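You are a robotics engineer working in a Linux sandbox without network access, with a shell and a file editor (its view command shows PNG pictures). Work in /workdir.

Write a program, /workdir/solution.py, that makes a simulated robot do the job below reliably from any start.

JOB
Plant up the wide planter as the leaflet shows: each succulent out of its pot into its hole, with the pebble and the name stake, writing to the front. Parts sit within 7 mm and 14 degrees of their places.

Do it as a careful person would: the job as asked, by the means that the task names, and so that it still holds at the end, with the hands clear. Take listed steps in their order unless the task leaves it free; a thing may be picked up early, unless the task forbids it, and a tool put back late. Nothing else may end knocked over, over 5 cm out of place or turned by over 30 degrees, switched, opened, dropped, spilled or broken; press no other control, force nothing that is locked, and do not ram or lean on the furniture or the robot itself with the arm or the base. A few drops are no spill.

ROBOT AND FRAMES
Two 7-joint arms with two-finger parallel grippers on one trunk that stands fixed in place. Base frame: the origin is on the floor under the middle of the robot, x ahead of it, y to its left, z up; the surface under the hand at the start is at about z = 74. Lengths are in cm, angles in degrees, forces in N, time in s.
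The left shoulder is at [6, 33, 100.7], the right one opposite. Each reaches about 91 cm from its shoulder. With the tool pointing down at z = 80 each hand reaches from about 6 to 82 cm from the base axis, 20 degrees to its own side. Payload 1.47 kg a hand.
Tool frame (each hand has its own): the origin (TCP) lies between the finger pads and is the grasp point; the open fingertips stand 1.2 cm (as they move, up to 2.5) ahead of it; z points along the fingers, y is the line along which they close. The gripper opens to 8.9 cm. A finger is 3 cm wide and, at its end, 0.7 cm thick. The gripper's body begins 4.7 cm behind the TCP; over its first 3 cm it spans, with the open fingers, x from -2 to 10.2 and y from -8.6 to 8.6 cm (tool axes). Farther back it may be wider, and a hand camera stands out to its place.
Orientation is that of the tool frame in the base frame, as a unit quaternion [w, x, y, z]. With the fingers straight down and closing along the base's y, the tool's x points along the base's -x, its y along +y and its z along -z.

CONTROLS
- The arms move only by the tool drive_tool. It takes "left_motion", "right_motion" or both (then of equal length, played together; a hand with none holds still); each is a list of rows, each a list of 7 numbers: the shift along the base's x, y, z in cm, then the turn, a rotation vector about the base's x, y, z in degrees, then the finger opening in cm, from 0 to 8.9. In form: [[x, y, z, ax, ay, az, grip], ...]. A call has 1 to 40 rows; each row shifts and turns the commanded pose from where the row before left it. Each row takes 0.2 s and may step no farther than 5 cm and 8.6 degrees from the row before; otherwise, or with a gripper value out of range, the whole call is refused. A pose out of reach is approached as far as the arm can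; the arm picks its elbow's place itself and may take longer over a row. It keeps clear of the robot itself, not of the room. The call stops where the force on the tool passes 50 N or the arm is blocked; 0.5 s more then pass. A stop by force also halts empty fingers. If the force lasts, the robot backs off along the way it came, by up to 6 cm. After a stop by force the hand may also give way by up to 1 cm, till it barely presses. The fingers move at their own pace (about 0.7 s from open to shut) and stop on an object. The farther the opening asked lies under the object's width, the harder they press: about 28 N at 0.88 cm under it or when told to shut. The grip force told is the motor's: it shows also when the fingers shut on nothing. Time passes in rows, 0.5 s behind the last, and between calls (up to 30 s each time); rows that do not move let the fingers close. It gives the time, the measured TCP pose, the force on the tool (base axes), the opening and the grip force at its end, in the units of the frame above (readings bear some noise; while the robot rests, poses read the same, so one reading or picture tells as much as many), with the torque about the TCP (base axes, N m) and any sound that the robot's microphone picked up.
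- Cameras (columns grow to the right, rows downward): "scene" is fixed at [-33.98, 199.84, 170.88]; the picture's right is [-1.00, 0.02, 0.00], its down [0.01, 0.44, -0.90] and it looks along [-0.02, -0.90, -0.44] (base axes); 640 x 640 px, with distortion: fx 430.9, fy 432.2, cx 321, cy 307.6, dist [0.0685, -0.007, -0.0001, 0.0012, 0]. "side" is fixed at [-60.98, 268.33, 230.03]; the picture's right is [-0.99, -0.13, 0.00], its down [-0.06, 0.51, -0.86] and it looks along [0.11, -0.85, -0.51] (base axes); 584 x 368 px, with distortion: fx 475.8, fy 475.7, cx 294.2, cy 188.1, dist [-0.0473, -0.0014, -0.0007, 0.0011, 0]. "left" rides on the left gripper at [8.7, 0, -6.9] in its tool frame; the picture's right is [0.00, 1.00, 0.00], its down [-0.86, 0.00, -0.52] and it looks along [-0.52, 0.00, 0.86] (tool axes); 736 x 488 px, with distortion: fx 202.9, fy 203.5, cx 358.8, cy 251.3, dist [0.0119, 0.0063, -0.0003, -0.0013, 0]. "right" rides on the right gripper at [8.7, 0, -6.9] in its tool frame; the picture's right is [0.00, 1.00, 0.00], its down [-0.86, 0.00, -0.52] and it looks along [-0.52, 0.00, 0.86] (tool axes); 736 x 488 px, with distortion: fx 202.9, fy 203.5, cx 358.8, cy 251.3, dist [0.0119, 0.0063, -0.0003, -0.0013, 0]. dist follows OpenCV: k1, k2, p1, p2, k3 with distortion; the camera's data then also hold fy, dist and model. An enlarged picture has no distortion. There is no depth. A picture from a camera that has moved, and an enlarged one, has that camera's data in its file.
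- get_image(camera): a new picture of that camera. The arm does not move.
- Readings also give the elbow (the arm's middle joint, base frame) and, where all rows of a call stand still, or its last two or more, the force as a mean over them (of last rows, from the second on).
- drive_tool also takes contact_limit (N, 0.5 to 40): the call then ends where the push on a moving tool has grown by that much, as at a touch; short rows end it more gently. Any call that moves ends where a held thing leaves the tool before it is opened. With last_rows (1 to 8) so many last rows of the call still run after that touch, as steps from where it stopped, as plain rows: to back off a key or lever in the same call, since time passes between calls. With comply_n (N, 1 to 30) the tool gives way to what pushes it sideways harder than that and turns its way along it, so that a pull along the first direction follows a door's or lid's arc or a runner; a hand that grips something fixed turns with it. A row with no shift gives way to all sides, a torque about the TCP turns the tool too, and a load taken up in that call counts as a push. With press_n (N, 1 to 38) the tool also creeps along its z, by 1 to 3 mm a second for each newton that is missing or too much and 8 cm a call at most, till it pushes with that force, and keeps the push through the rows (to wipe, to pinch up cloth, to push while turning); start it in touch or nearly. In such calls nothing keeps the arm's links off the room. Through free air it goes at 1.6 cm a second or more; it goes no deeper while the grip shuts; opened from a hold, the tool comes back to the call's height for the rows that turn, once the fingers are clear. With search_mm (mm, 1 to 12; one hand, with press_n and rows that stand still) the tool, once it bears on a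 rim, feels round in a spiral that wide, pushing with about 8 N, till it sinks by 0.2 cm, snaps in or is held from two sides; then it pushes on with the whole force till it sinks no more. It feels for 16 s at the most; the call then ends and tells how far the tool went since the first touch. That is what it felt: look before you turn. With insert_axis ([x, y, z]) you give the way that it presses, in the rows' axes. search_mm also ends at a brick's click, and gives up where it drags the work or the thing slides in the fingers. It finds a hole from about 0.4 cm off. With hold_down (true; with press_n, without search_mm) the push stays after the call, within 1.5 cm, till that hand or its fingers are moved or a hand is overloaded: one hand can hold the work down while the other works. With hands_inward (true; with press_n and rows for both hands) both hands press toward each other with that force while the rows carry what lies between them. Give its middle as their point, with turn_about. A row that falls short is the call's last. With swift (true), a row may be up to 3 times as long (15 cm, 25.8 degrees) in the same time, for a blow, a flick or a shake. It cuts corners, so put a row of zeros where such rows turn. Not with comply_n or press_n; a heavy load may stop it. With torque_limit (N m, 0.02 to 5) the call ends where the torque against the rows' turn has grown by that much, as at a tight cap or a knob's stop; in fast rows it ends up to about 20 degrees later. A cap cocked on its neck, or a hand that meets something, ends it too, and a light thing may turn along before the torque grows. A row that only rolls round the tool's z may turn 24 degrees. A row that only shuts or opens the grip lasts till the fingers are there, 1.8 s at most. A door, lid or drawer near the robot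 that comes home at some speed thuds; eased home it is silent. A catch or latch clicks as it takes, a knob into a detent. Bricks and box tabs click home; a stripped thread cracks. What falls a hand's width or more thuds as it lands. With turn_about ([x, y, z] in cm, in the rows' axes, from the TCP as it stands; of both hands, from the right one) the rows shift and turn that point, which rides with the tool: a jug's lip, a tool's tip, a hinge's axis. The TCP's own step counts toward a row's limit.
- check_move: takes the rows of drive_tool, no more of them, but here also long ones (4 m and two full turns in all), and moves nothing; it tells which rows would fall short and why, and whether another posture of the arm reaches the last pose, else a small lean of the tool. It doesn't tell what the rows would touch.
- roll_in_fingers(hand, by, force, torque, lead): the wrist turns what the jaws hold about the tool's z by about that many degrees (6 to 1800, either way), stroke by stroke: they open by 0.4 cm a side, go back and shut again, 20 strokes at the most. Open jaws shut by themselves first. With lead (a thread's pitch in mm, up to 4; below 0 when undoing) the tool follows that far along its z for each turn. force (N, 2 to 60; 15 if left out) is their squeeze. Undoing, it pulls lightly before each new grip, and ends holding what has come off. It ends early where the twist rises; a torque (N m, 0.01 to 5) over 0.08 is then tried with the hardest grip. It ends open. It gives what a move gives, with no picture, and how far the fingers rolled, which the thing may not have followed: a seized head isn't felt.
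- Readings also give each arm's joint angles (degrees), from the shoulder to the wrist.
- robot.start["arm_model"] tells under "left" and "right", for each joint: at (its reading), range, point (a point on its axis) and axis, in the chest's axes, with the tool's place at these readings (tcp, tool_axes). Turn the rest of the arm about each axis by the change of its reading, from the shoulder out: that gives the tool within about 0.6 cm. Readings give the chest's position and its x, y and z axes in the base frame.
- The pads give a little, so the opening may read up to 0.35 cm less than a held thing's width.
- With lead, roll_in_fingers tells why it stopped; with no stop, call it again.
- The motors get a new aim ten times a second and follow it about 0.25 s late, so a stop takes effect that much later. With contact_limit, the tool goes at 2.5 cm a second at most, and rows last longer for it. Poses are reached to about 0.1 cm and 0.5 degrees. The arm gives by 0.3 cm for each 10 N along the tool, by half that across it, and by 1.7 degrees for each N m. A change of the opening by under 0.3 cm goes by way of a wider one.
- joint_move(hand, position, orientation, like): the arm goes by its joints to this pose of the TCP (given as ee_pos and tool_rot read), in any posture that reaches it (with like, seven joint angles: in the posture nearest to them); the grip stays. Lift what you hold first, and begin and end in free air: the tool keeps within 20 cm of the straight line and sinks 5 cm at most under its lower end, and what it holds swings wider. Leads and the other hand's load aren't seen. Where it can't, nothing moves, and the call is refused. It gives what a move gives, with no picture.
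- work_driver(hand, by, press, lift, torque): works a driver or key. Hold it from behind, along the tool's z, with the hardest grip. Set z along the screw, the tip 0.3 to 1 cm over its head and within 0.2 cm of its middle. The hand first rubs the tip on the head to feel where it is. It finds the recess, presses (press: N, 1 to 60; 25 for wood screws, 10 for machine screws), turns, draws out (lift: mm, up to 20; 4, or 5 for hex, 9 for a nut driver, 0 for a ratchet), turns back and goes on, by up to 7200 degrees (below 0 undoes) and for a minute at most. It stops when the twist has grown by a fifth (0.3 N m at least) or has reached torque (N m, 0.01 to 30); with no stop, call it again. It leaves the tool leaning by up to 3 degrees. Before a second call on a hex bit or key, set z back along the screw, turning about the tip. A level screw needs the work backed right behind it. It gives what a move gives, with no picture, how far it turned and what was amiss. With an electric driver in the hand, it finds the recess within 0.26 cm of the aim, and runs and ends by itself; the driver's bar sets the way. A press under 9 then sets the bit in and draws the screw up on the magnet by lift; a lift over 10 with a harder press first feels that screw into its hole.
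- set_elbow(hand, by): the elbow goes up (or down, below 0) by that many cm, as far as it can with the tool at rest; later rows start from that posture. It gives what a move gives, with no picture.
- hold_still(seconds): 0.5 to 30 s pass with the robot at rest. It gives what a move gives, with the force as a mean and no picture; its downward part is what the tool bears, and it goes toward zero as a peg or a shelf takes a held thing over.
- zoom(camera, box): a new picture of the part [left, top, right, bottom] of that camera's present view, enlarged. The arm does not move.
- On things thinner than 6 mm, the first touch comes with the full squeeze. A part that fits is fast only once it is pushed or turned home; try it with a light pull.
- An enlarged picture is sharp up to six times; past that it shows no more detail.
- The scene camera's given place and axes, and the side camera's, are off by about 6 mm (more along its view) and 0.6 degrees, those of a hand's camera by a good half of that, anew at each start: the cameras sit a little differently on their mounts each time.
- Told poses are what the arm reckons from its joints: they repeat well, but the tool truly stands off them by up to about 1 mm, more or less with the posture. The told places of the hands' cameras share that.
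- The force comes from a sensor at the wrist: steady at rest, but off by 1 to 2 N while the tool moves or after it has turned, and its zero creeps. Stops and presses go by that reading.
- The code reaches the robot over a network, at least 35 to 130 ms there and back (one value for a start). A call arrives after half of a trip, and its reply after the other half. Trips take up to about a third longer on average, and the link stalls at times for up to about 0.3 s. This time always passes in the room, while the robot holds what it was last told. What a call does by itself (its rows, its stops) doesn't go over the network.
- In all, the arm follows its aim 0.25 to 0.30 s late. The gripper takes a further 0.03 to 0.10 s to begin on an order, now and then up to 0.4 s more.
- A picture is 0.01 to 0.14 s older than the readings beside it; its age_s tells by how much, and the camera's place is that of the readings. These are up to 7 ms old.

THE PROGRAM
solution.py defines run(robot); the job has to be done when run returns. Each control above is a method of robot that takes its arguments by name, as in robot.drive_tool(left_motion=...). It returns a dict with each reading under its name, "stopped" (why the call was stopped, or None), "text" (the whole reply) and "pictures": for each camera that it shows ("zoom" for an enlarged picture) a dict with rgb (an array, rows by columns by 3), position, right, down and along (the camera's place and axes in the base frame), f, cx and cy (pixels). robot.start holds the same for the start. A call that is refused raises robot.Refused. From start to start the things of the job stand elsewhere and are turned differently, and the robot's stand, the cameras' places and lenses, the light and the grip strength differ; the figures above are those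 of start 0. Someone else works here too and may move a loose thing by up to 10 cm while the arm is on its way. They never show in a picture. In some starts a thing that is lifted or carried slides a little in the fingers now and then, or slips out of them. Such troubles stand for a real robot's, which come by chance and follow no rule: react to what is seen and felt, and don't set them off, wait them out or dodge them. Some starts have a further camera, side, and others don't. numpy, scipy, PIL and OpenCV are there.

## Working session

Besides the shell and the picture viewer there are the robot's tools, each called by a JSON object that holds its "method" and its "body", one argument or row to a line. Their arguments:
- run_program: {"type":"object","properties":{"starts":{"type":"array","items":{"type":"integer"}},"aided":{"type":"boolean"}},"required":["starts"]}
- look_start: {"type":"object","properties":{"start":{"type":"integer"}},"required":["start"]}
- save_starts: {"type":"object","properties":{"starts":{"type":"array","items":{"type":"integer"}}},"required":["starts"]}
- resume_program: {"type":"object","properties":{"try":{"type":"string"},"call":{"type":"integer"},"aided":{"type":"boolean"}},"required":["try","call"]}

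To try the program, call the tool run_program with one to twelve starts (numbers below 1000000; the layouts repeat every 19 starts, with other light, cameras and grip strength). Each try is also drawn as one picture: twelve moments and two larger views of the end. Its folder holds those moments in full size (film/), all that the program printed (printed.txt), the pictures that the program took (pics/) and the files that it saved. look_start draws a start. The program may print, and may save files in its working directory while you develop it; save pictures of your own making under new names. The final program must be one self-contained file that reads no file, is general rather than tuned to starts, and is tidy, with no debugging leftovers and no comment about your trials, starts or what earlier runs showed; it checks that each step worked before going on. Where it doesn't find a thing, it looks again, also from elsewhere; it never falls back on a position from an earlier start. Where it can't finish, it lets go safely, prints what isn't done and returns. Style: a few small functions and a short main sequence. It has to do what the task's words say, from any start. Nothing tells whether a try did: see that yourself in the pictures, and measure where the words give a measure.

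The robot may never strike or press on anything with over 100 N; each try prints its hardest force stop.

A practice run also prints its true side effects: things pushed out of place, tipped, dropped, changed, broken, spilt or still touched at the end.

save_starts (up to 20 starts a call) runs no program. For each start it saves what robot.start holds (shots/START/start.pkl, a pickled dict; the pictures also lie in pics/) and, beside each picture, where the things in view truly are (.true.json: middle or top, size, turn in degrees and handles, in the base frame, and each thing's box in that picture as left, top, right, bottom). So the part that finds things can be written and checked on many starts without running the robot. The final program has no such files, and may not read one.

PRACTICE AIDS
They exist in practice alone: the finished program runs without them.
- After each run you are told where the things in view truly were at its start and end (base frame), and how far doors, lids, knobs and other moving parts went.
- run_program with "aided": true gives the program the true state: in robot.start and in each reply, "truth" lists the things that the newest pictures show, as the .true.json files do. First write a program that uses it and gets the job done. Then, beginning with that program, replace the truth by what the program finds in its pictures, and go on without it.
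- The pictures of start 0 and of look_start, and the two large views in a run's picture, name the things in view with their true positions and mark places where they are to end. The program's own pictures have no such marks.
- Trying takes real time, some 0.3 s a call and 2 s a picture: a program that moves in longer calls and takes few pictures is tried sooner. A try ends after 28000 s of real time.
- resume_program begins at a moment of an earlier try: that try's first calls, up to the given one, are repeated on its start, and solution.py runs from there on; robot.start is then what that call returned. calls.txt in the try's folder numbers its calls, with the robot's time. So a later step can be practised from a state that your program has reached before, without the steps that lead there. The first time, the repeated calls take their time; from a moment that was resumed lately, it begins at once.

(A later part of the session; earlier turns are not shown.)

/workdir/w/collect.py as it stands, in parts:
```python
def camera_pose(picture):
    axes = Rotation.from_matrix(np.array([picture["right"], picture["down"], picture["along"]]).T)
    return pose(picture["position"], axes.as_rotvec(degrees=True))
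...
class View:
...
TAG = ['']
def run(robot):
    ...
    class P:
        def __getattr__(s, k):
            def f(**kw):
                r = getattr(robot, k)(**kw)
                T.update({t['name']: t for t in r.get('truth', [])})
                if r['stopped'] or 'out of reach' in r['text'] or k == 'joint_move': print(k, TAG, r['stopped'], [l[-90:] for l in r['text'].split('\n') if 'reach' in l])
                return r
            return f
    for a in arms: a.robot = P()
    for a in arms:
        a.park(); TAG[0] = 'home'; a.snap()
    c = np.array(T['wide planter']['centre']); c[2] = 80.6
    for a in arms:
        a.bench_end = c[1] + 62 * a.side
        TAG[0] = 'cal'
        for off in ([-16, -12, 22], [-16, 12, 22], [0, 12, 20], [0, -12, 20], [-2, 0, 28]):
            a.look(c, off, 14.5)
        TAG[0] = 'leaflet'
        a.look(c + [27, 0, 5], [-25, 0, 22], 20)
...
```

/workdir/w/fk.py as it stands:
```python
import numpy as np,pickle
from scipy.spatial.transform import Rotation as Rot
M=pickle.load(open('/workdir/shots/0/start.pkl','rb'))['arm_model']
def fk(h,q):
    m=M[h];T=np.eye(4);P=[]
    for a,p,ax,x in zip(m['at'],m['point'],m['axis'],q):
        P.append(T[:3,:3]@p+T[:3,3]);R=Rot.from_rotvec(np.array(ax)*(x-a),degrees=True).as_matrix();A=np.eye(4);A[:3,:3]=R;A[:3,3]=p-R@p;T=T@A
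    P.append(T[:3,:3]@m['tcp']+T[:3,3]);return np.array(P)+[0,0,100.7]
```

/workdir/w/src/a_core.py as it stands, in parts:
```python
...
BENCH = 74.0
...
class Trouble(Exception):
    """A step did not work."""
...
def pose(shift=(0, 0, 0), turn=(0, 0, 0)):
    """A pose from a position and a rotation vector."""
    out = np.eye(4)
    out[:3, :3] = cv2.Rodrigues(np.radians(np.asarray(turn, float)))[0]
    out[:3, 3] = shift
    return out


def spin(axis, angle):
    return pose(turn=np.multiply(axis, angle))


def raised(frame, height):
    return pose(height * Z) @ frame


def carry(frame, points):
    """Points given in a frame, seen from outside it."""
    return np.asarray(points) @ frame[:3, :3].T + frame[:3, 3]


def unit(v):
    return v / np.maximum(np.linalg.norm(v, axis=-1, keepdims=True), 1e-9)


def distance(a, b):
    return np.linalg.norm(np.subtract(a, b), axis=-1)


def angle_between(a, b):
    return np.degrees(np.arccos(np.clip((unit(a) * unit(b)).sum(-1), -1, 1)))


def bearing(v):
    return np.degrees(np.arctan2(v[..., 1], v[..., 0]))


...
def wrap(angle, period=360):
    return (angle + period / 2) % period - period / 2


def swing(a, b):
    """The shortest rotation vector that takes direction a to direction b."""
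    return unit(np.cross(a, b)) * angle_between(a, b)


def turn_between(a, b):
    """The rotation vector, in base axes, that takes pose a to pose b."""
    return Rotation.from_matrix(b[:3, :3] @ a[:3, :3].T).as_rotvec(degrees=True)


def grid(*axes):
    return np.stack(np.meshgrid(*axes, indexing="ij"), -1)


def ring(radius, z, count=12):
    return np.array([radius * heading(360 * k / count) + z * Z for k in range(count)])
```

```bash
cd /workdir; cat > w/src/b_arm.py <<'E'
# ---------------------------------------------------------------- arms

DOWN = spin(Y, 180)
UPPER_ARM, UPPER_ARM_BEND, FOREARM, FOREARM_BEND, WRIST_OFFSET, HAND = 29.8, 10.2, 35.1, 12.7, 7.6, 24.7
OPEN = 8.8
CLEAR_HEIGHT = BENCH + 18
HAND_OUTLINE = np.vstack([grid([-2, 2], [-8.6, 8.6], [-5]).reshape(-1, 3), ring(5.5, 1),
                          grid([11], [-4, 4], [-5, -11]).reshape(-1, 3), ring(10, -HAND - 3)])


def tool_pose(position, yaw, lean=(0, 0, 0)):
    """The tool pointing down, turned about the vertical and then leant by a rotation vector."""
    return pose(position, lean) @ spin(Z, yaw) @ DOWN


def fingertip(opening):
    """How far the fingertips stand ahead of the TCP."""
    return np.interp(opening, [0, 2.4, 4.4, 6.5, 7.8, 8.9], [2.45, 2.5, 2.38, 2.02, 1.62, 1.2])


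def finger_boxes(opening):
    """One finger and its links as (low, high) boxes in the tool frame; the other is its mirror image in y."""
    inner, tip = opening / 2, fingertip(opening)
    return np.array([[[-1.5, inner, tip - 1.3], [1.5, inner + 0.7, tip]],
                     [[-1.5, inner, tip - 3.7], [1.5, inner + 1.3, tip - 1.3]],
                     [[-1.5, inner - 0.2, tip - 5.0], [1.5, inner + 1.8, tip - 3.7]],
                     [[-1.6, inner - 1.5, tip - 6.5], [1.6, inner + 3.2, tip - 5.0]],
                     [[-1.6, 0, tip - 10], [1.6, inner + 4.8, tip - 6.5]]])


class Arm:
    """One arm with its gripper and its camera."""

    def __init__(self, robot, name):
        self.robot, self.name = robot, name
        self.side = 1 if name == "left" else -1
        self.shoulder = np.add(robot.start["chest position"], robot.start["arm_model"][name]["point"][1])
        self.home = tool_pose(self.shoulder + [32, 0, -2], 180, -15 * Y)
        self.other = None
        self.grip = OPEN
        self.read(robot.start)
        self.lens = robot.start["pictures"][name]
        self.mount = np.linalg.inv(self.tool) @ camera_pose(self.lens)
        self.mount_error = np.eye(4)
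        self.tint = np.zeros(2)
        self.bench_end = self.side * np.inf

    def read(self, reply):
        w, *xyz = reply[self.name + "_tool_rot"]
        self.tool = pose(reply[self.name + "_ee_pos"], Rotation.from_quat([*xyz, w]).as_rotvec(degrees=True))
        self.opening = reply[self.name + "_opening"]
        self.force = np.array(reply[self.name + "_force"])
        self.joints = np.array(reply[self.name + "_joint angles"])
        return reply

    def posture(self, tools):
        """The seven joint angles that reach each tool pose with the elbow straight up."""
        tools = np.reshape(tools, (-1, 4, 4))
        along = tools[:, :3, 2]
        flange = tools[:, :3, 3] - HAND * along - self.shoulder
        offset = unit(flange * [1, 1, 0])
        for _ in range(5):
            wrist = flange - WRIST_OFFSET * offset
            stretch, outward = np.linalg.norm(wrist, axis=1), unit(wrist * [1, 1, 0])
            slope = angle_between(wrist, Z)
            dip = np.radians(slope + corner_angle(stretch, FOREARM, UPPER_ARM) + FOREARM_BEND)[:, None]
            forearm = outward * np.sin(dip) + Z * np.cos(dip)
            offset = unit(forearm - along * (forearm * along).sum(1, keepdims=True))
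        sideways = np.cross(Z, outward)
        twist = np.degrees(np.arctan2((along * sideways).sum(1), (along * np.cross(sideways, forearm)).sum(1)))
        roll = bearing(np.einsum("nij,ni->nj", tools[:, :3, :3], offset))
        return np.c_[-self.side * bearing(wrist), slope - corner_angle(stretch, UPPER_ARM, FOREARM) - UPPER_ARM_BEND,
                     0 * roll, 180 - corner_angle(UPPER_ARM, FOREARM, stretch) + UPPER_ARM_BEND + FOREARM_BEND,
                     -self.side * twist, angle_between(forearm, along), self.side * roll]

    def strain(self, tools):
        """How awkward each tool pose is: about 0 when easy, infinite when out of reach or beyond the bench."""
        _, _, _, elbow, twist, bend, roll = abs(self.posture(tools)).T
        outline = np.reshape(tools, (-1, 4, 4))[:, 1] @ np.c_[HAND_OUTLINE, np.ones(len(HAND_OUTLINE))].T
        allowed = ((elbow > 44) & (elbow < 168) & (twist < 85) & (bend > 15) & (roll < 160)
                   & ((self.side * (outline - self.bench_end)).max(1) < 0))
        excess = np.array([(75 - elbow) / 30, (35 - bend) / 20, (twist - 50) / 30, (roll - 110) / 40])
        return np.where(allowed, np.maximum(excess, 0).sum(0), np.inf)

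    def coordinates(self, tool):
        """Position, lean and yaw, the yaw counted so that the wrist never passes its stop."""
        lean = swing(-Z, tool[:3, 2])
        yaw = bearing(-(pose(turn=-lean) @ tool)[:3, 0])
        joints = self.posture(tool)[0]
        middle = 180 + self.side * (joints[6] - joints[0])
        return np.r_[tool[:3, 3], lean, middle + wrap(yaw - middle)]

    def path(self, goal, step, turn_step):
        """Tool poses along the straight line to the goal."""
        a, b = self.coordinates(self.tool), self.coordinates(goal)
        turn = distance(a[3:6], b[3:6]) + abs(a[6] - b[6])
        count = int(max(distance(a[:3], b[:3]) / step, turn / turn_step)) + 1
        return [tool_pose(c[:3], c[6], c[3:6]) for c in np.linspace(a, b, count + 1)]

    def is_at(self, goal, shift=0.6, turn=3):
        return distance(self.tool[:3, 3], goal[:3, 3]) < shift and np.linalg.norm(turn_between(self.tool, goal)) < turn

    def drive(self, rows, **options):
        """Plays the rows; tells whether they ran to their end."""
        for first in range(0, len(rows), 40):
            motion = [[*map(float, row), float(self.grip)] for row in rows[first:first + 40]]
            if self.read(self.robot.drive_tool(**{self.name + "_motion": motion}, **options))["stopped"]:
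                return False
        return True

    def move(self, goal, step=3.0, **options):
        """Moves straight to a goal nearby; tells whether the tool arrived."""
        tools = self.path(goal, step, min(8, 4 * step))
        rows = [np.r_[b[:3, 3] - a[:3, 3], turn_between(a, b)] for a, b in zip(tools, tools[1:])]
        return self.drive(rows, **options) and self.is_at(goal)

    def swing_to(self, goal):
        """Moves by the joints, which keeps the elbow up and away from the walls."""
        *xyz, w = Rotation.from_matrix(goal[:3, :3]).as_quat().tolist()
        try:
            reply = self.robot.joint_move(hand=self.name, position=goal[:3, 3].tolist(), orientation=[w, *xyz],
                                          like=self.posture(goal)[0].tolist())
        except self.robot.Refused:
            return self.move(goal)
        return not self.read(reply)["stopped"]

    def travel(self, goal, height=CLEAR_HEIGHT):
        """Goes up to the height, across, and down to the goal; tells whether the tool arrived."""
        start, over = [raised(tool, max(height - tool[2, 3], 0)) for tool in (self.tool, goal)]
        return ((self.is_at(start) or self.move(start))
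                and all(self.swing_to(tool) for tool in self.path(over, 18, 140)[1:])
                and (self.is_at(goal) or self.move(goal)))

    def set_grip(self, opening):
        self.grip = min(opening, OPEN)
        self.drive([np.zeros(6)])

    def park(self):
        """Goes out of the other arm's way."""
        if not self.is_at(self.home):
            self.travel(self.home)

    def viewpoint(self, target, eye):
        """A reachable tool pose that sees the target past the fingers, the camera as near to eye as it gets."""
        for back in range(0, 40, 2):
            place = eye + back * unit((self.shoulder + 45 * X - 10 * self.side * Y - eye) * [1, 1, 0])
            lean_axis = unit(np.cross(place - self.shoulder, Z))
            tools = np.array([tool_pose(place, yaw, lean * lean_axis)
                              for yaw in range(0, 360, 15) for lean in range(0, 60, 10)]) @ pose(-self.mount[:3, 3])
            sight = (np.linalg.inv(tools @ self.mount) @ np.r_[target, 1])[:, :3]
            aside = angle_between(sight * [0.7, 1, 1], np.array([0, -0.25, 1]))
            cost = self.strain(tools) + (aside / 25) ** 2 + abs(self.posture(tools)[:, 6] - self.joints[6]) / 150
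            cost[aside > 28] = np.inf
            if np.isfinite(cost.min()):
                return tools[cost.argmin()]
        raise Trouble("no place to look from")

    def snap(self, target=None, radius=10):
        """A picture of the whole view, or enlarged to what lies within the radius of the target."""
        size = np.array(self.lens["rgb"].shape[1::-1])
        middle, half = size / 2, size / 2
        if target is not None:
            sight = carry(np.linalg.inv(self.tool @ self.mount @ self.mount_error), target)
            half = half * np.clip(self.lens["f"] * radius / sight[2] / half[1], 1 / 6, 1)
            middle = self.lens["f"] * sight[:2] / sight[2] + [self.lens["cx"], self.lens["cy"]]
            middle = np.clip(middle, half, size - half)
        box = np.r_[middle - half, middle + half].round().astype(int).tolist()
        return View(self.robot.zoom(camera=self.name, box=box)["pictures"]["zoom"], self)

    def look(self, target, offset, radius):
        """Pictures the target from the given offset, whose x counts away from the shoulder."""
        self.other.park()
        self.travel(self.viewpoint(target, target + carry(spin(Z, bearing(target - self.shoulder)), offset)))
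        if self.grip < OPEN:
            self.set_grip(OPEN)
        return self.snap(target, radius)


E
python3 - <<'E'
p='/workdir/w/src/a_core.py';s=open(p).read()
s=s.replace('''def bearing(v):''','''def corner_angle(a, b, opposite):
    """The angle between sides a and b of a triangle."""
    return np.degrees(np.arccos(np.clip((a ** 2 + b ** 2 - opposite ** 2) / (2 * a * b), -1, 1)))


def bearing(v):''')
open(p,'w').write(s)
p='/workdir/w/collect.py';s=open(p).read()
s=s.replace("""    for a in arms: a.robot = P()
""","""    P.Refused = robot.Refused
    for a in arms: a.robot = P()
    arms[0].other, arms[1].other = arms[::-1]
""").replace("a.park(); TAG[0] = 'home'","a.swing_to(a.home); TAG[0] = 'home'").replace(" or k == 'joint_move'","").replace("""                r = getattr(robot, k)(**kw)
""","""                try: r = getattr(robot, k)(**kw)
                except robot.Refused as e: print('REFUSED', TAG, e); raise
""")
open(p,'w').write(s)
E
cat w/src/a_core.py w/src/b_arm.py w/collect.py > solution.py; cd w; python3 - <<'E'
import pickle,sys
sys.path.insert(0,'/workdir')
from solution import *
from fk import fk
class R: pass
rng=np.random.default_rng(0)
for s in range(19):
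    r=R(); r.start=pickle.load(open(f'/workdir/shots/{s}/start.pkl','rb'));o=[]
    for h in ('left','right'):
        a=Arm(r,h)
        if s==0:
            e=[]
            for k in range(500):
                T=tool_pose(rng.uniform([35,-40,78],[85,40,100]),rng.uniform(0,360),rng.uniform(-35,35,3)*[1,1,0])
                if np.isfinite(a.strain(T)[0]): e.append(distance(fk(h,a.posture(T)[0])[-1],T[:3,3]))
            print(len(e),np.percentile(e,[50,90,100]))
        P=np.array([fk(h,q) for q in np.linspace(a.joints,a.posture(a.home)[0],30)])
        o.append((P[0,-1,1].round().item(),P[:,-1,1].min().round().item(),P[:,-1,1].max().round().item(),P[:,3,1].min().round().item(),P[:,-1,2].min().round().item()))
    print(s,o)
E
```

```text
215 [ 0.04101937  0.06917146 15.17924581]
201 [0.04642675 0.08066954 0.38197503]
0 [(3.0, 3.0, 33.0, 31.0, 99.0), (-44.0, -44.0, -33.0, -33.0, 99.0)]
1 [(19.0, 19.0, 33.0, 33.0, 99.0), (-18.0, -33.0, -18.0, -45.0, 99.0)]
2 [(15.0, 15.0, 33.0, 33.0, 99.0), (-21.0, -33.0, -21.0, -47.0, 99.0)]
3 [(61.0, 33.0, 61.0, 28.0, 99.0), (-21.0, -33.0, -21.0, -43.0, 99.0)]
4 [(58.0, 33.0, 58.0, 28.0, 99.0), (-28.0, -33.0, -28.0, -50.0, 99.0)]
5 [(19.0, 19.0, 33.0, 33.0, 99.0), (-19.0, -33.0, -19.0, -41.0, 99.0)]
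6 [(62.0, 33.0, 62.0, 28.0, 99.0), (-20.0, -33.0, -20.0, -42.0, 99.0)]
7 [(16.0, 16.0, 33.0, 33.0, 99.0), (-17.0, -33.0, -17.0, -44.0, 99.0)]
8 [(15.0, 15.0, 33.0, 33.0, 99.0), (-28.0, -33.0, -28.0, -51.0, 99.0)]
9 [(9.0, 9.0, 33.0, 30.0, 99.0), (-58.0, -58.0, -33.0, -33.0, 99.0)]
10 [(5.0, 5.0, 33.0, 29.0, 99.0), (-38.0, -38.0, -33.0, -33.0, 99.0)]
11 [(57.0, 33.0, 57.0, 30.0, 99.0), (-21.0, -33.0, -21.0, -46.0, 99.0)]
12 [(11.0, 11.0, 33.0, 32.0, 99.0), (-56.0, -56.0, -33.0, -33.0, 99.0)]
13 [(18.0, 18.0, 33.0, 33.0, 99.0), (-12.0, -33.0, -12.0, -34.0, 99.0)]
14 [(8.0, 8.0, 33.0, 31.0, 99.0), (-57.0, -57.0, -33.0, -33.0, 99.0)]
15 [(61.0, 33.0, 61.0, 28.0, 99.0), (-12.0, -33.0, -12.0, -40.0, 99.0)]
16 [(11.0, 11.0, 33.0, 33.0, 99.0), (-19.0, -33.0, -19.0, -45.0, 99.0)]
17 [(20.0, 20.0, 33.0, 33.0, 99.0), (-24.0, -33.0, -24.0, -48.0, 99.0)]
18 [(8.0, 8.0, 33.0, 33.0, 99.0), (-26.0, -33.0, -26.0, -51.0, 99.0)]
```

{"method": "run_program", "body": {
  "starts": [2,3,6,10,14,15,16,18],
  "aided": true
}}

```text
start 2: the program ran to its end; ended at 162 s after 122 calls; force stops 0; side effects: none; picture: runs/008_start2/film.png
truly, at the start (base frame, cm): white ghost plant middle [64.0, 35.7, 79.4], turned -90.0 degrees; coppertone sedum middle [73.1, 32.9, 78.2], turned 146.0 degrees; purple aeonium middle [54.5, 46.6, 76.3], turned 98.0 degrees; dwarf aloe middle [47.9, 32.4, 78.6], turned -160.0 degrees; pink echeveria middle [48.2, -36.8, 78.2], turned -105.0 degrees; blue chalk senecio middle [47.8, -28.0, 78.5], turned 93.0 degrees; golden sedum middle [66.2, -36.1, 79.1], turned 41.0 degrees; name stake middle [55.2, -34.5, 79.7], turned -90.0 degrees; river pebble middle [55.0, -28.0, 76.0], turned -90.0 degrees; dwarf aloe nursery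 pot middle [55.0, 26.5, 77.8], turned -90.0 degrees; wide planter middle [59.5, 3.5, 77.9], turned -90.0 degrees; golden sedum nursery pot middle [55.0, -19.5, 77.8], turned -90.0 degrees; coppertone sedum nursery pot middle [64.0, 26.5, 77.8], turned -90.0 degrees; purple aeonium nursery pot middle [55.0, 35.5, 77.8], turned -90.0 degrees; four-pot board middle [59.5, 31.0, 75.1], turned -90.0 degrees; pink echeveria nursery pot middle [64.0, -19.5, 77.8], turned -90.0 degrees
truly, at the end (base frame, cm): white ghost plant middle [64.0, 35.7, 79.4], turned -90.0 degrees; coppertone sedum middle [73.1, 32.9, 78.2], turned 146.0 degrees; purple aeonium middle [54.5, 46.6, 76.3], turned 98.0 degrees; dwarf aloe middle [47.9, 32.4, 78.6], turned -160.0 degrees; pink echeveria middle [48.2, -36.8, 78.2], turned -105.0 degrees; blue chalk senecio middle [47.8, -28.0, 78.5], turned 93.0 degrees; golden sedum middle [66.2, -36.1, 79.1], turned 41.0 degrees; name stake middle [55.2, -34.5, 79.7], turned -90.0 degrees; river pebble middle [55.0, -28.0, 76.0], turned -90.0 degrees; purple aeonium nursery pot middle [55.0, 35.5, 77.8], turned -90.0 degrees; dwarf aloe nursery pot middle [55.0, 26.5, 77.8], turned -90.0 degrees; golden sedum nursery pot middle [55.0, -19.5, 77.8], turned -90.0 degrees; four-pot board middle [59.5, 31.0, 75.1], turned -90.0 degrees; three-pot board middle [59.5, -26.5, 75.7], turned -90.0 degrees; white ghost plant nursery pot middle [64.0, 35.5, 77.8], turned -90.0 degrees; blue chalk senecio nursery pot middle [64.0, -28.5, 77.8], turned -90.0 degrees

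start 3: the program crashed; ended at 7 s after 4 calls; force stops 0; side effects: none; picture: runs/008_start3/film.png
truly, at the start (base frame, cm): white ghost plant middle [64.5, 41.4, 79.4], turned -94.0 degrees; coppertone sedum middle [70.8, 27.7, 78.2], turned 47.0 degrees; purple aeonium middle [45.1, 38.7, 78.2], turned -23.0 degrees; dwarf aloe middle [54.9, 32.8, 79.8], turned -94.0 degrees; pink echeveria middle [45.5, -26.5, 78.2], turned -127.0 degrees; blue chalk senecio middle [60.9, -36.3, 78.5], turned 134.0 degrees; golden sedum middle [50.0, -35.4, 78.2], turned -144.0 degrees; name stake middle [55.9, -30.2, 79.7], turned -89.0 degrees; river pebble middle [55.5, -23.7, 76.0], turned -89.0 degrees; golden sedum nursery pot middle [55.3, -15.2, 77.8], turned -89.0 degrees; three-pot board middle [59.9, -22.1, 75.7], turned -89.0 degrees; blue chalk senecio nursery pot middle [64.5, -24.0, 77.8], turned -89.0 degrees; pink echeveria nursery pot middle [64.3, -15.0, 77.8], turned -89.0 degrees; purple aeonium nursery pot middle [55.5, 41.8, 77.8], turned -94.0 degrees
truly, at the end (base frame, cm): white ghost plant middle [64.5, 41.4, 79.4], turned -94.0 degrees; coppertone sedum middle [70.8, 27.7, 78.2], turned 47.0 degrees; purple aeonium middle [45.1, 38.7, 78.2], turned -23.0 degrees; dwarf aloe middle [54.9, 32.8, 79.8], turned -94.0 degrees; pink echeveria middle [45.5, -26.5, 78.2], turned -127.0 degrees; blue chalk senecio middle [60.9, -36.3, 78.5], turned 134.0 degrees; golden sedum middle [50.0, -35.4, 78.2], turned -144.0 degrees; name stake middle [55.9, -30.2, 79.7], turned -89.0 degrees; river pebble middle [55.5, -23.7, 76.0], turned -89.0 degrees; dwarf aloe nursery pot middle [54.9, 32.8, 77.8], turned -94.0 degrees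; purple aeonium nursery pot middle [55.5, 41.8, 77.8], turned -94.0 degrees; four-pot board middle [59.7, 37.0, 75.1], turned -94.0 degrees; golden sedum nursery pot middle [55.3, -15.2, 77.8], turned -89.0 degrees; coppertone sedum nursery pot middle [63.9, 32.2, 77.8], turned -94.0 degrees; three-pot board middle [59.9, -22.1, 75.7], turned -89.0 degrees; white ghost plant nursery pot middle [64.5, 41.2, 77.8], turned -94.0 degrees
Traceback (most recent call last):
  File "solution.py", line 297, in run
    c = np.array(T['wide planter']['centre']); c[2] = 80.6
                 ~^^^^^^^^^^^^^^^^
KeyError: 'wide planter'

start 6: the program crashed; ended at 7 s after 4 calls; force stops 0; side effects: none; picture: runs/008_start6/film.png
truly, at the start (base frame, cm): white ghost plant middle [72.6, 40.7, 79.4], turned -88.0 degrees; coppertone sedum middle [73.2, 31.6, 79.4], turned -88.0 degrees; purple aeonium middle [51.8, 42.9, 76.2], turned -2.0 degrees; dwarf aloe middle [82.5, 35.6, 78.6], turned 179.0 degrees; pink echeveria middle [55.7, -14.8, 78.2], turned -67.0 degrees; blue chalk senecio middle [57.3, -31.4, 78.5], turned 113.0 degrees; golden sedum middle [63.3, -38.4, 78.2], turned 84.0 degrees; name stake middle [66.4, -30.2, 79.7], turned -89.0 degrees; river pebble middle [66.1, -23.7, 76.0], turned -89.0 degrees; golden sedum nursery pot middle [66.0, -15.2, 77.8], turned -89.0 degrees; three-pot board middle [70.6, -22.1, 75.7], turned -89.0 degrees; blue chalk senecio nursery pot middle [75.1, -24.1, 77.8], turned -89.0 degrees; pink echeveria nursery pot middle [75.0, -15.1, 77.8], turned -89.0 degrees
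truly, at the end (base frame, cm): white ghost plant middle [72.6, 40.7, 79.4], turned -88.0 degrees; coppertone sedum middle [73.2, 31.6, 79.4], turned -88.0 degrees; purple aeonium middle [51.8, 42.9, 76.2], turned -2.0 degrees; dwarf aloe middle [82.5, 35.6, 78.6], turned 179.0 degrees; pink echeveria middle [55.7, -14.8, 78.2], turned -67.0 degrees; blue chalk senecio middle [57.3, -31.4, 78.5], turned 113.0 degrees; golden sedum middle [63.3, -38.4, 78.2], turned 84.0 degrees; name stake middle [66.4, -30.2, 79.7], turned -89.0 degrees; river pebble middle [66.1, -23.7, 76.0], turned -89.0 degrees; dwarf aloe nursery pot middle [64.0, 31.2, 77.8], turned -88.0 degrees; purple aeonium nursery pot middle [63.6, 40.2, 77.8], turned -88.0 degrees; four-pot board middle [68.3, 35.9, 75.1], turned -88.0 degrees; golden sedum nursery pot middle [66.0, -15.2, 77.8], turned -89.0 degrees; coppertone sedum nursery pot middle [72.9, 31.5, 77.8], turned -88.0 degrees; white ghost plant nursery pot middle [72.6, 40.5, 77.8], turned -88.0 degrees; three-pot board middle [70.6, -22.1, 75.7], turned -89.0 degrees
Traceback (most recent call last):
  File "solution.py", line 297, in run
    c = np.array(T['wide planter']['centre']); c[2] = 80.6
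                 ~^^^^^^^^^^^^^^^^
KeyError: 'wide planter'

start 10: the program ran to its end; ended at 154 s after 123 calls; force stops 0; side effects: none; picture: runs/008_start10/film.png
truly, at the start (base frame, cm): white ghost plant middle [64.9, 25.0, 79.4], turned -92.0 degrees; coppertone sedum middle [64.9, 15.9, 79.4], turned -92.0 degrees; purple aeonium middle [48.4, 17.4, 78.2], turned -16.0 degrees; dwarf aloe middle [58.7, 34.4, 78.6], turned -141.0 degrees; pink echeveria middle [45.9, -35.2, 78.2], turned -86.0 degrees; blue chalk senecio middle [72.5, -42.5, 78.5], turned 167.0 degrees; golden sedum middle [54.6, -52.7, 78.2], turned -24.0 degrees; name stake middle [55.2, -44.5, 79.7], turned -90.0 degrees; river pebble middle [55.0, -38.0, 76.0], turned -90.0 degrees; dwarf aloe nursery pot middle [55.7, 16.1, 77.8], turned -92.0 degrees; wide planter middle [59.5, -6.5, 77.9], turned -90.0 degrees; coppertone sedum nursery pot middle [64.7, 15.8, 77.8], turned -92.0 degrees; purple aeonium nursery pot middle [55.9, 25.1, 77.8], turned -92.0 degrees; golden sedum nursery pot middle [55.0, -29.5, 77.8], turned -90.0 degrees; four-pot board middle [60.3, 20.5, 75.1], turned -92.0 degrees; white ghost plant nursery pot middle [64.9, 24.8, 77.8], turned -92.0 degrees
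truly, at the end (base frame, cm): white ghost plant middle [64.9, 25.0, 79.4], turned -92.0 degrees; coppertone sedum middle [64.9, 15.9, 79.4], turned -92.0 degrees; purple aeonium middle [48.4, 17.4, 78.2], turned -16.0 degrees; dwarf aloe middle [58.7, 34.4, 78.6], turned -141.0 degrees; pink echeveria middle [45.9, -35.2, 78.2], turned -86.0 degrees; blue chalk senecio middle [72.5, -42.5, 78.5], turned 167.0 degrees; golden sedum middle [54.6, -52.7, 78.2], turned -24.0 degrees; name stake middle [55.2, -44.5, 79.7], turned -90.0 degrees; river pebble middle [55.0, -38.0, 76.0], turned -90.0 degrees; golden sedum nursery pot middle [55.0, -29.5, 77.8], turned -90.0 degrees; purple aeonium nursery pot middle [55.9, 25.1, 77.8], turned -92.0 degrees; three-pot board middle [59.5, -36.5, 75.7], turned -90.0 degrees; dwarf aloe nursery pot middle [55.7, 16.1, 77.8], turned -92.0 degrees; pink echeveria nursery pot middle [64.0, -29.5, 77.8], turned -90.0 degrees; blue chalk senecio nursery pot middle [64.0, -38.5, 77.8], turned -90.0 degrees; four-pot board middle [60.3, 20.5, 75.1], turned -92.0 degrees

start 14: the program ran to its end; ended at 156 s after 123 calls; force stops 0; side effects: none; picture: runs/008_start14/film.png
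truly, at the start (base frame, cm): white ghost plant middle [74.0, 25.7, 79.4], turned -90.0 degrees; coppertone sedum middle [57.9, 28.2, 78.2], turned -18.0 degrees; purple aeonium middle [68.7, 32.9, 78.2], turned 1.0 degrees; dwarf aloe middle [67.1, 9.8, 78.6], turned -89.0 degrees; pink echeveria middle [79.2, -45.7, 79.1], turned -134.0 degrees; blue chalk senecio middle [58.3, -24.9, 78.5], turned -78.0 degrees; golden sedum middle [56.8, -47.4, 78.2], turned 70.0 degrees; name stake middle [66.1, -44.0, 79.7], turned -89.0 degrees; river pebble middle [65.7, -37.5, 76.0], turned -89.0 degrees; dwarf aloe nursery pot middle [65.0, 16.5, 77.8], turned -90.0 degrees; purple aeonium nursery pot middle [65.0, 25.5, 77.8], turned -90.0 degrees; wide planter middle [69.5, -6.5, 77.9], turned -90.0 degrees; coppertone sedum nursery pot middle [74.0, 16.5, 77.8], turned -90.0 degrees; four-pot board middle [69.5, 21.0, 75.1], turned -90.0 degrees; white ghost plant nursery pot middle [74.0, 25.5, 77.8], turned -90.0 degrees
truly, at the end (base frame, cm): white ghost plant middle [74.0, 25.7, 79.4], turned -90.0 degrees; coppertone sedum middle [57.9, 28.2, 78.2], turned -18.0 degrees; purple aeonium middle [68.7, 32.9, 78.2], turned 1.0 degrees; dwarf aloe middle [67.1, 9.8, 78.6], turned -89.0 degrees; pink echeveria middle [79.2, -45.7, 79.1], turned -134.0 degrees; blue chalk senecio middle [58.3, -24.9, 78.5], turned -78.0 degrees; golden sedum middle [56.8, -47.4, 78.2], turned 70.0 degrees; name stake middle [66.1, -44.0, 79.7], turned -89.0 degrees; river pebble middle [65.7, -37.5, 76.0], turned -89.0 degrees; golden sedum nursery pot middle [65.6, -29.0, 77.8], turned -89.0 degrees; purple aeonium nursery pot middle [65.0, 25.5, 77.8], turned -90.0 degrees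; dwarf aloe nursery pot middle [65.0, 16.5, 77.8], turned -90.0 degrees; three-pot board middle [70.2, -35.9, 75.7], turned -89.0 degrees; four-pot board middle [69.5, 21.0, 75.1], turned -90.0 degrees; white ghost plant nursery pot middle [74.0, 25.5, 77.8], turned -90.0 degrees; pink echeveria nursery pot middle [74.6, -28.8, 77.8], turned -89.0 degrees

start 15: the program crashed; ended at 8 s after 4 calls; force stops 0; side effects: none; picture: runs/008_start15/film.png
truly, at the start (base frame, cm): white ghost plant middle [74.0, 40.7, 79.4], turned -90.0 degrees; coppertone sedum middle [82.7, 34.4, 78.2], turned -147.0 degrees; purple aeonium middle [55.1, 30.7, 78.2], turned 69.0 degrees; dwarf aloe middle [65.0, 31.5, 79.8], turned -90.0 degrees; pink echeveria middle [57.6, -30.7, 78.2], turned -64.0 degrees; blue chalk senecio middle [72.3, -36.2, 78.5], turned 119.0 degrees; golden sedum middle [54.3, -19.1, 76.2], turned 171.0 degrees; name stake middle [65.2, -29.5, 79.7], turned -90.0 degrees; river pebble middle [65.0, -23.0, 76.0], turned -90.0 degrees; golden sedum nursery pot middle [65.0, -14.5, 77.8], turned -90.0 degrees
truly, at the end (base frame, cm): white ghost plant middle [74.0, 40.7, 79.4], turned -90.0 degrees; coppertone sedum middle [82.7, 34.4, 78.2], turned -147.0 degrees; purple aeonium middle [55.1, 30.7, 78.2], turned 69.0 degrees; dwarf aloe middle [65.0, 31.5, 79.8], turned -90.0 degrees; pink echeveria middle [57.6, -30.7, 78.2], turned -64.0 degrees; blue chalk senecio middle [72.3, -36.2, 78.5], turned 119.0 degrees; golden sedum middle [54.3, -19.1, 76.2], turned 171.0 degrees; name stake middle [65.2, -29.5, 79.7], turned -90.0 degrees; river pebble middle [65.0, -23.0, 76.0], turned -90.0 degrees; dwarf aloe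 nursery pot middle [65.0, 31.5, 77.8], turned -90.0 degrees; purple aeonium nursery pot middle [65.0, 40.5, 77.8], turned -90.0 degrees; golden sedum nursery pot middle [65.0, -14.5, 77.8], turned -90.0 degrees; four-pot board middle [69.5, 36.0, 75.1], turned -90.0 degrees; three-pot board middle [69.5, -21.5, 75.7], turned -90.0 degrees; coppertone sedum nursery pot middle [74.0, 31.5, 77.8], turned -90.0 degrees; white ghost plant nursery pot middle [74.0, 40.5, 77.8], turned -90.0 degrees
Traceback (most recent call last):
  File "solution.py", line 297, in run
    c = np.array(T['wide planter']['centre']); c[2] = 80.6
                 ~^^^^^^^^^^^^^^^^
KeyError: 'wide planter'

start 16: the program ran to its end; ended at 155 s after 122 calls; force stops 0; side effects: none; picture: runs/008_start16/film.png
truly, at the start (base frame, cm): white ghost plant middle [69.0, 35.7, 79.4], turned -90.0 degrees; coppertone sedum middle [50.1, 37.0, 78.2], turned 25.0 degrees; purple aeonium middle [51.0, 21.5, 78.2], turned -83.0 degrees; dwarf aloe middle [59.8, 44.8, 78.6], turned -163.0 degrees; pink echeveria middle [47.9, -42.7, 76.4], turned -72.0 degrees; blue chalk senecio middle [62.7, -42.0, 78.5], turned 178.0 degrees; golden sedum middle [53.0, -16.4, 78.2], turned -116.0 degrees; name stake middle [59.7, -33.6, 79.7], turned -93.0 degrees; river pebble middle [59.8, -27.1, 76.0], turned -93.0 degrees; golden sedum nursery pot middle [60.2, -18.6, 77.8], turned -93.0 degrees; three-pot board middle [64.3, -25.8, 75.7], turned -93.0 degrees; pink echeveria nursery pot middle [69.2, -19.1, 77.8], turned -93.0 degrees; blue chalk senecio nursery pot middle [68.7, -28.1, 77.8], turned -93.0 degrees; dwarf aloe nursery pot middle [60.0, 26.5, 77.8], turned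 -90.0 degrees; wide planter middle [64.5, 3.5, 77.9], turned -90.0 degrees
truly, at the end (base frame, cm): white ghost plant middle [69.0, 35.7, 79.4], turned -90.0 degrees; coppertone sedum middle [50.1, 37.0, 78.2], turned 25.0 degrees; purple aeonium middle [51.0, 21.5, 78.2], turned -83.0 degrees; dwarf aloe middle [59.8, 44.8, 78.6], turned -163.0 degrees; pink echeveria middle [47.9, -42.7, 76.4], turned -72.0 degrees; blue chalk senecio middle [62.7, -42.0, 78.5], turned 178.0 degrees; golden sedum middle [53.0, -16.4, 78.2], turned -116.0 degrees; name stake middle [59.7, -33.6, 79.7], turned -93.0 degrees; river pebble middle [59.8, -27.1, 76.0], turned -93.0 degrees; purple aeonium nursery pot middle [60.0, 35.5, 77.8], turned -90.0 degrees; dwarf aloe nursery pot middle [60.0, 26.5, 77.8], turned -90.0 degrees; golden sedum nursery pot middle [60.2, -18.6, 77.8], turned -93.0 degrees; four-pot board middle [64.5, 31.0, 75.1], turned -90.0 degrees; three-pot board middle [64.3, -25.8, 75.7], turned -93.0 degrees; white ghost plant nursery pot middle [69.0, 35.5, 77.8], turned -90.0 degrees; blue chalk senecio nursery pot middle [68.7, -28.1, 77.8], turned -93.0 degrees

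start 18: the program ran to its end; ended at 159 s after 120 calls; force stops 0; side effects: none; picture: runs/008_start18/film.png
truly, at the start (base frame, cm): white ghost plant middle [64.0, 25.7, 79.4], turned -90.0 degrees; coppertone sedum middle [72.9, 20.2, 78.2], turned -96.0 degrees; purple aeonium middle [56.2, 34.1, 78.2], turned 162.0 degrees; dwarf aloe middle [48.0, 16.5, 78.6], turned 145.0 degrees; pink echeveria middle [72.2, -42.7, 78.2], turned 165.0 degrees; blue chalk senecio middle [72.8, -26.7, 78.5], turned 74.0 degrees; golden sedum middle [63.0, -46.3, 79.1], turned -24.0 degrees; name stake middle [55.2, -44.5, 79.7], turned -90.0 degrees; river pebble middle [55.0, -38.0, 76.0], turned -90.0 degrees; golden sedum nursery pot middle [55.0, -29.5, 77.8], turned -90.0 degrees; dwarf aloe nursery pot middle [55.0, 16.5, 77.8], turned -90.0 degrees; purple aeonium nursery pot middle [55.0, 25.5, 77.8], turned -90.0 degrees; pink echeveria nursery pot middle [64.0, -29.5, 77.8], turned -90.0 degrees; wide planter middle [59.5, -6.5, 77.9], turned -90.0 degrees; three-pot board middle [59.5, -36.5, 75.7], turned -90.0 degrees; coppertone sedum nursery pot middle [64.0, 16.5, 77.8], turned -90.0 degrees
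truly, at the end (base frame, cm): white ghost plant middle [64.0, 25.7, 79.4], turned -90.0 degrees; coppertone sedum middle [72.9, 20.2, 78.2], turned -96.0 degrees; purple aeonium middle [56.2, 34.1, 78.2], turned 162.0 degrees; dwarf aloe middle [48.0, 16.5, 78.6], turned 145.0 degrees; pink echeveria middle [72.2, -42.7, 78.2], turned 165.0 degrees; blue chalk senecio middle [72.8, -26.7, 78.5], turned 74.0 degrees; golden sedum middle [63.0, -46.3, 79.1], turned -24.0 degrees; name stake middle [55.2, -44.5, 79.7], turned -90.0 degrees; river pebble middle [55.0, -38.0, 76.0], turned -90.0 degrees; golden sedum nursery pot middle [55.0, -29.5, 77.8], turned -90.0 degrees; purple aeonium nursery pot middle [55.0, 25.5, 77.8], turned -90.0 degrees; dwarf aloe nursery pot middle [55.0, 16.5, 77.8], turned -90.0 degrees; three-pot board middle [59.5, -36.5, 75.7], turned -90.0 degrees; pink echeveria nursery pot middle [64.0, -29.5, 77.8], turned -90.0 degrees; blue chalk senecio nursery pot middle [64.0, -38.5, 77.8], turned -90.0 degrees; white ghost plant nursery pot middle [64.0, 25.5, 77.8], turned -90.0 degrees
```

```bash
cd /workdir/w; cat > data.py <<'E'
import pickle,glob,json,cv2,numpy as np,os
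RUNS=['007_start0','007_start1','008_start2','007_start4','005_start5','007_start7','007_start8','005_start9','008_start10','007_start11','007_start12','007_start13','008_start14','008_start16','008_start18']
def pic(f):
    j=json.load(open(f[:-4]+'.json'));j={k:(np.array(v) if isinstance(v,list) else v) for k,v in j.items()};j['rgb']=cv2.imread(f)[...,::-1].copy();return j
def log(run):
    L,T=pickle.load(open(f'/workdir/runs/{run}/log.pkl','rb'))
    for l,f in zip(L,sorted(glob.glob(f'/workdir/runs/{run}/pics/*zoom.png'))): l['file']=f
    return L,T
def tile(ims,cols,w=None,out='/tmp/m.png'):
    if w: ims=[cv2.resize(i,(w,i.shape[0]*w//i.shape[1]),interpolation=cv2.INTER_AREA) for i in ims]
    h=max(i.shape[0] for i in ims);w=max(i.shape[1] for i in ims);M=np.zeros((-(-len(ims)//cols)*h,cols*w,3),np.uint8)
    for k,i in enumerate(ims): M[k//cols*h:k//cols*h+i.shape[0],k%cols*w:k%cols*w+i.shape[1]]=i if i.ndim==3 else i[...,None]
    cv2.imwrite(out,M[...,::-1])
E
python3 - <<'E'
from data import *
ims=[]
for k,r in enumerate(RUNS):
    L,T=log(r)
    ims.append(pic([l for l in L if l['tag']=='leaflet'][1]['file'])['rgb'])
for k,r in enumerate(RUNS):
    L,T=log(r)
    ims.append(pic([l for l in L if l['tag']=='side'][(k*3)%8]['file'])['rgb'])
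tile(ims,5,320)
E
```

```text
(no output)
```

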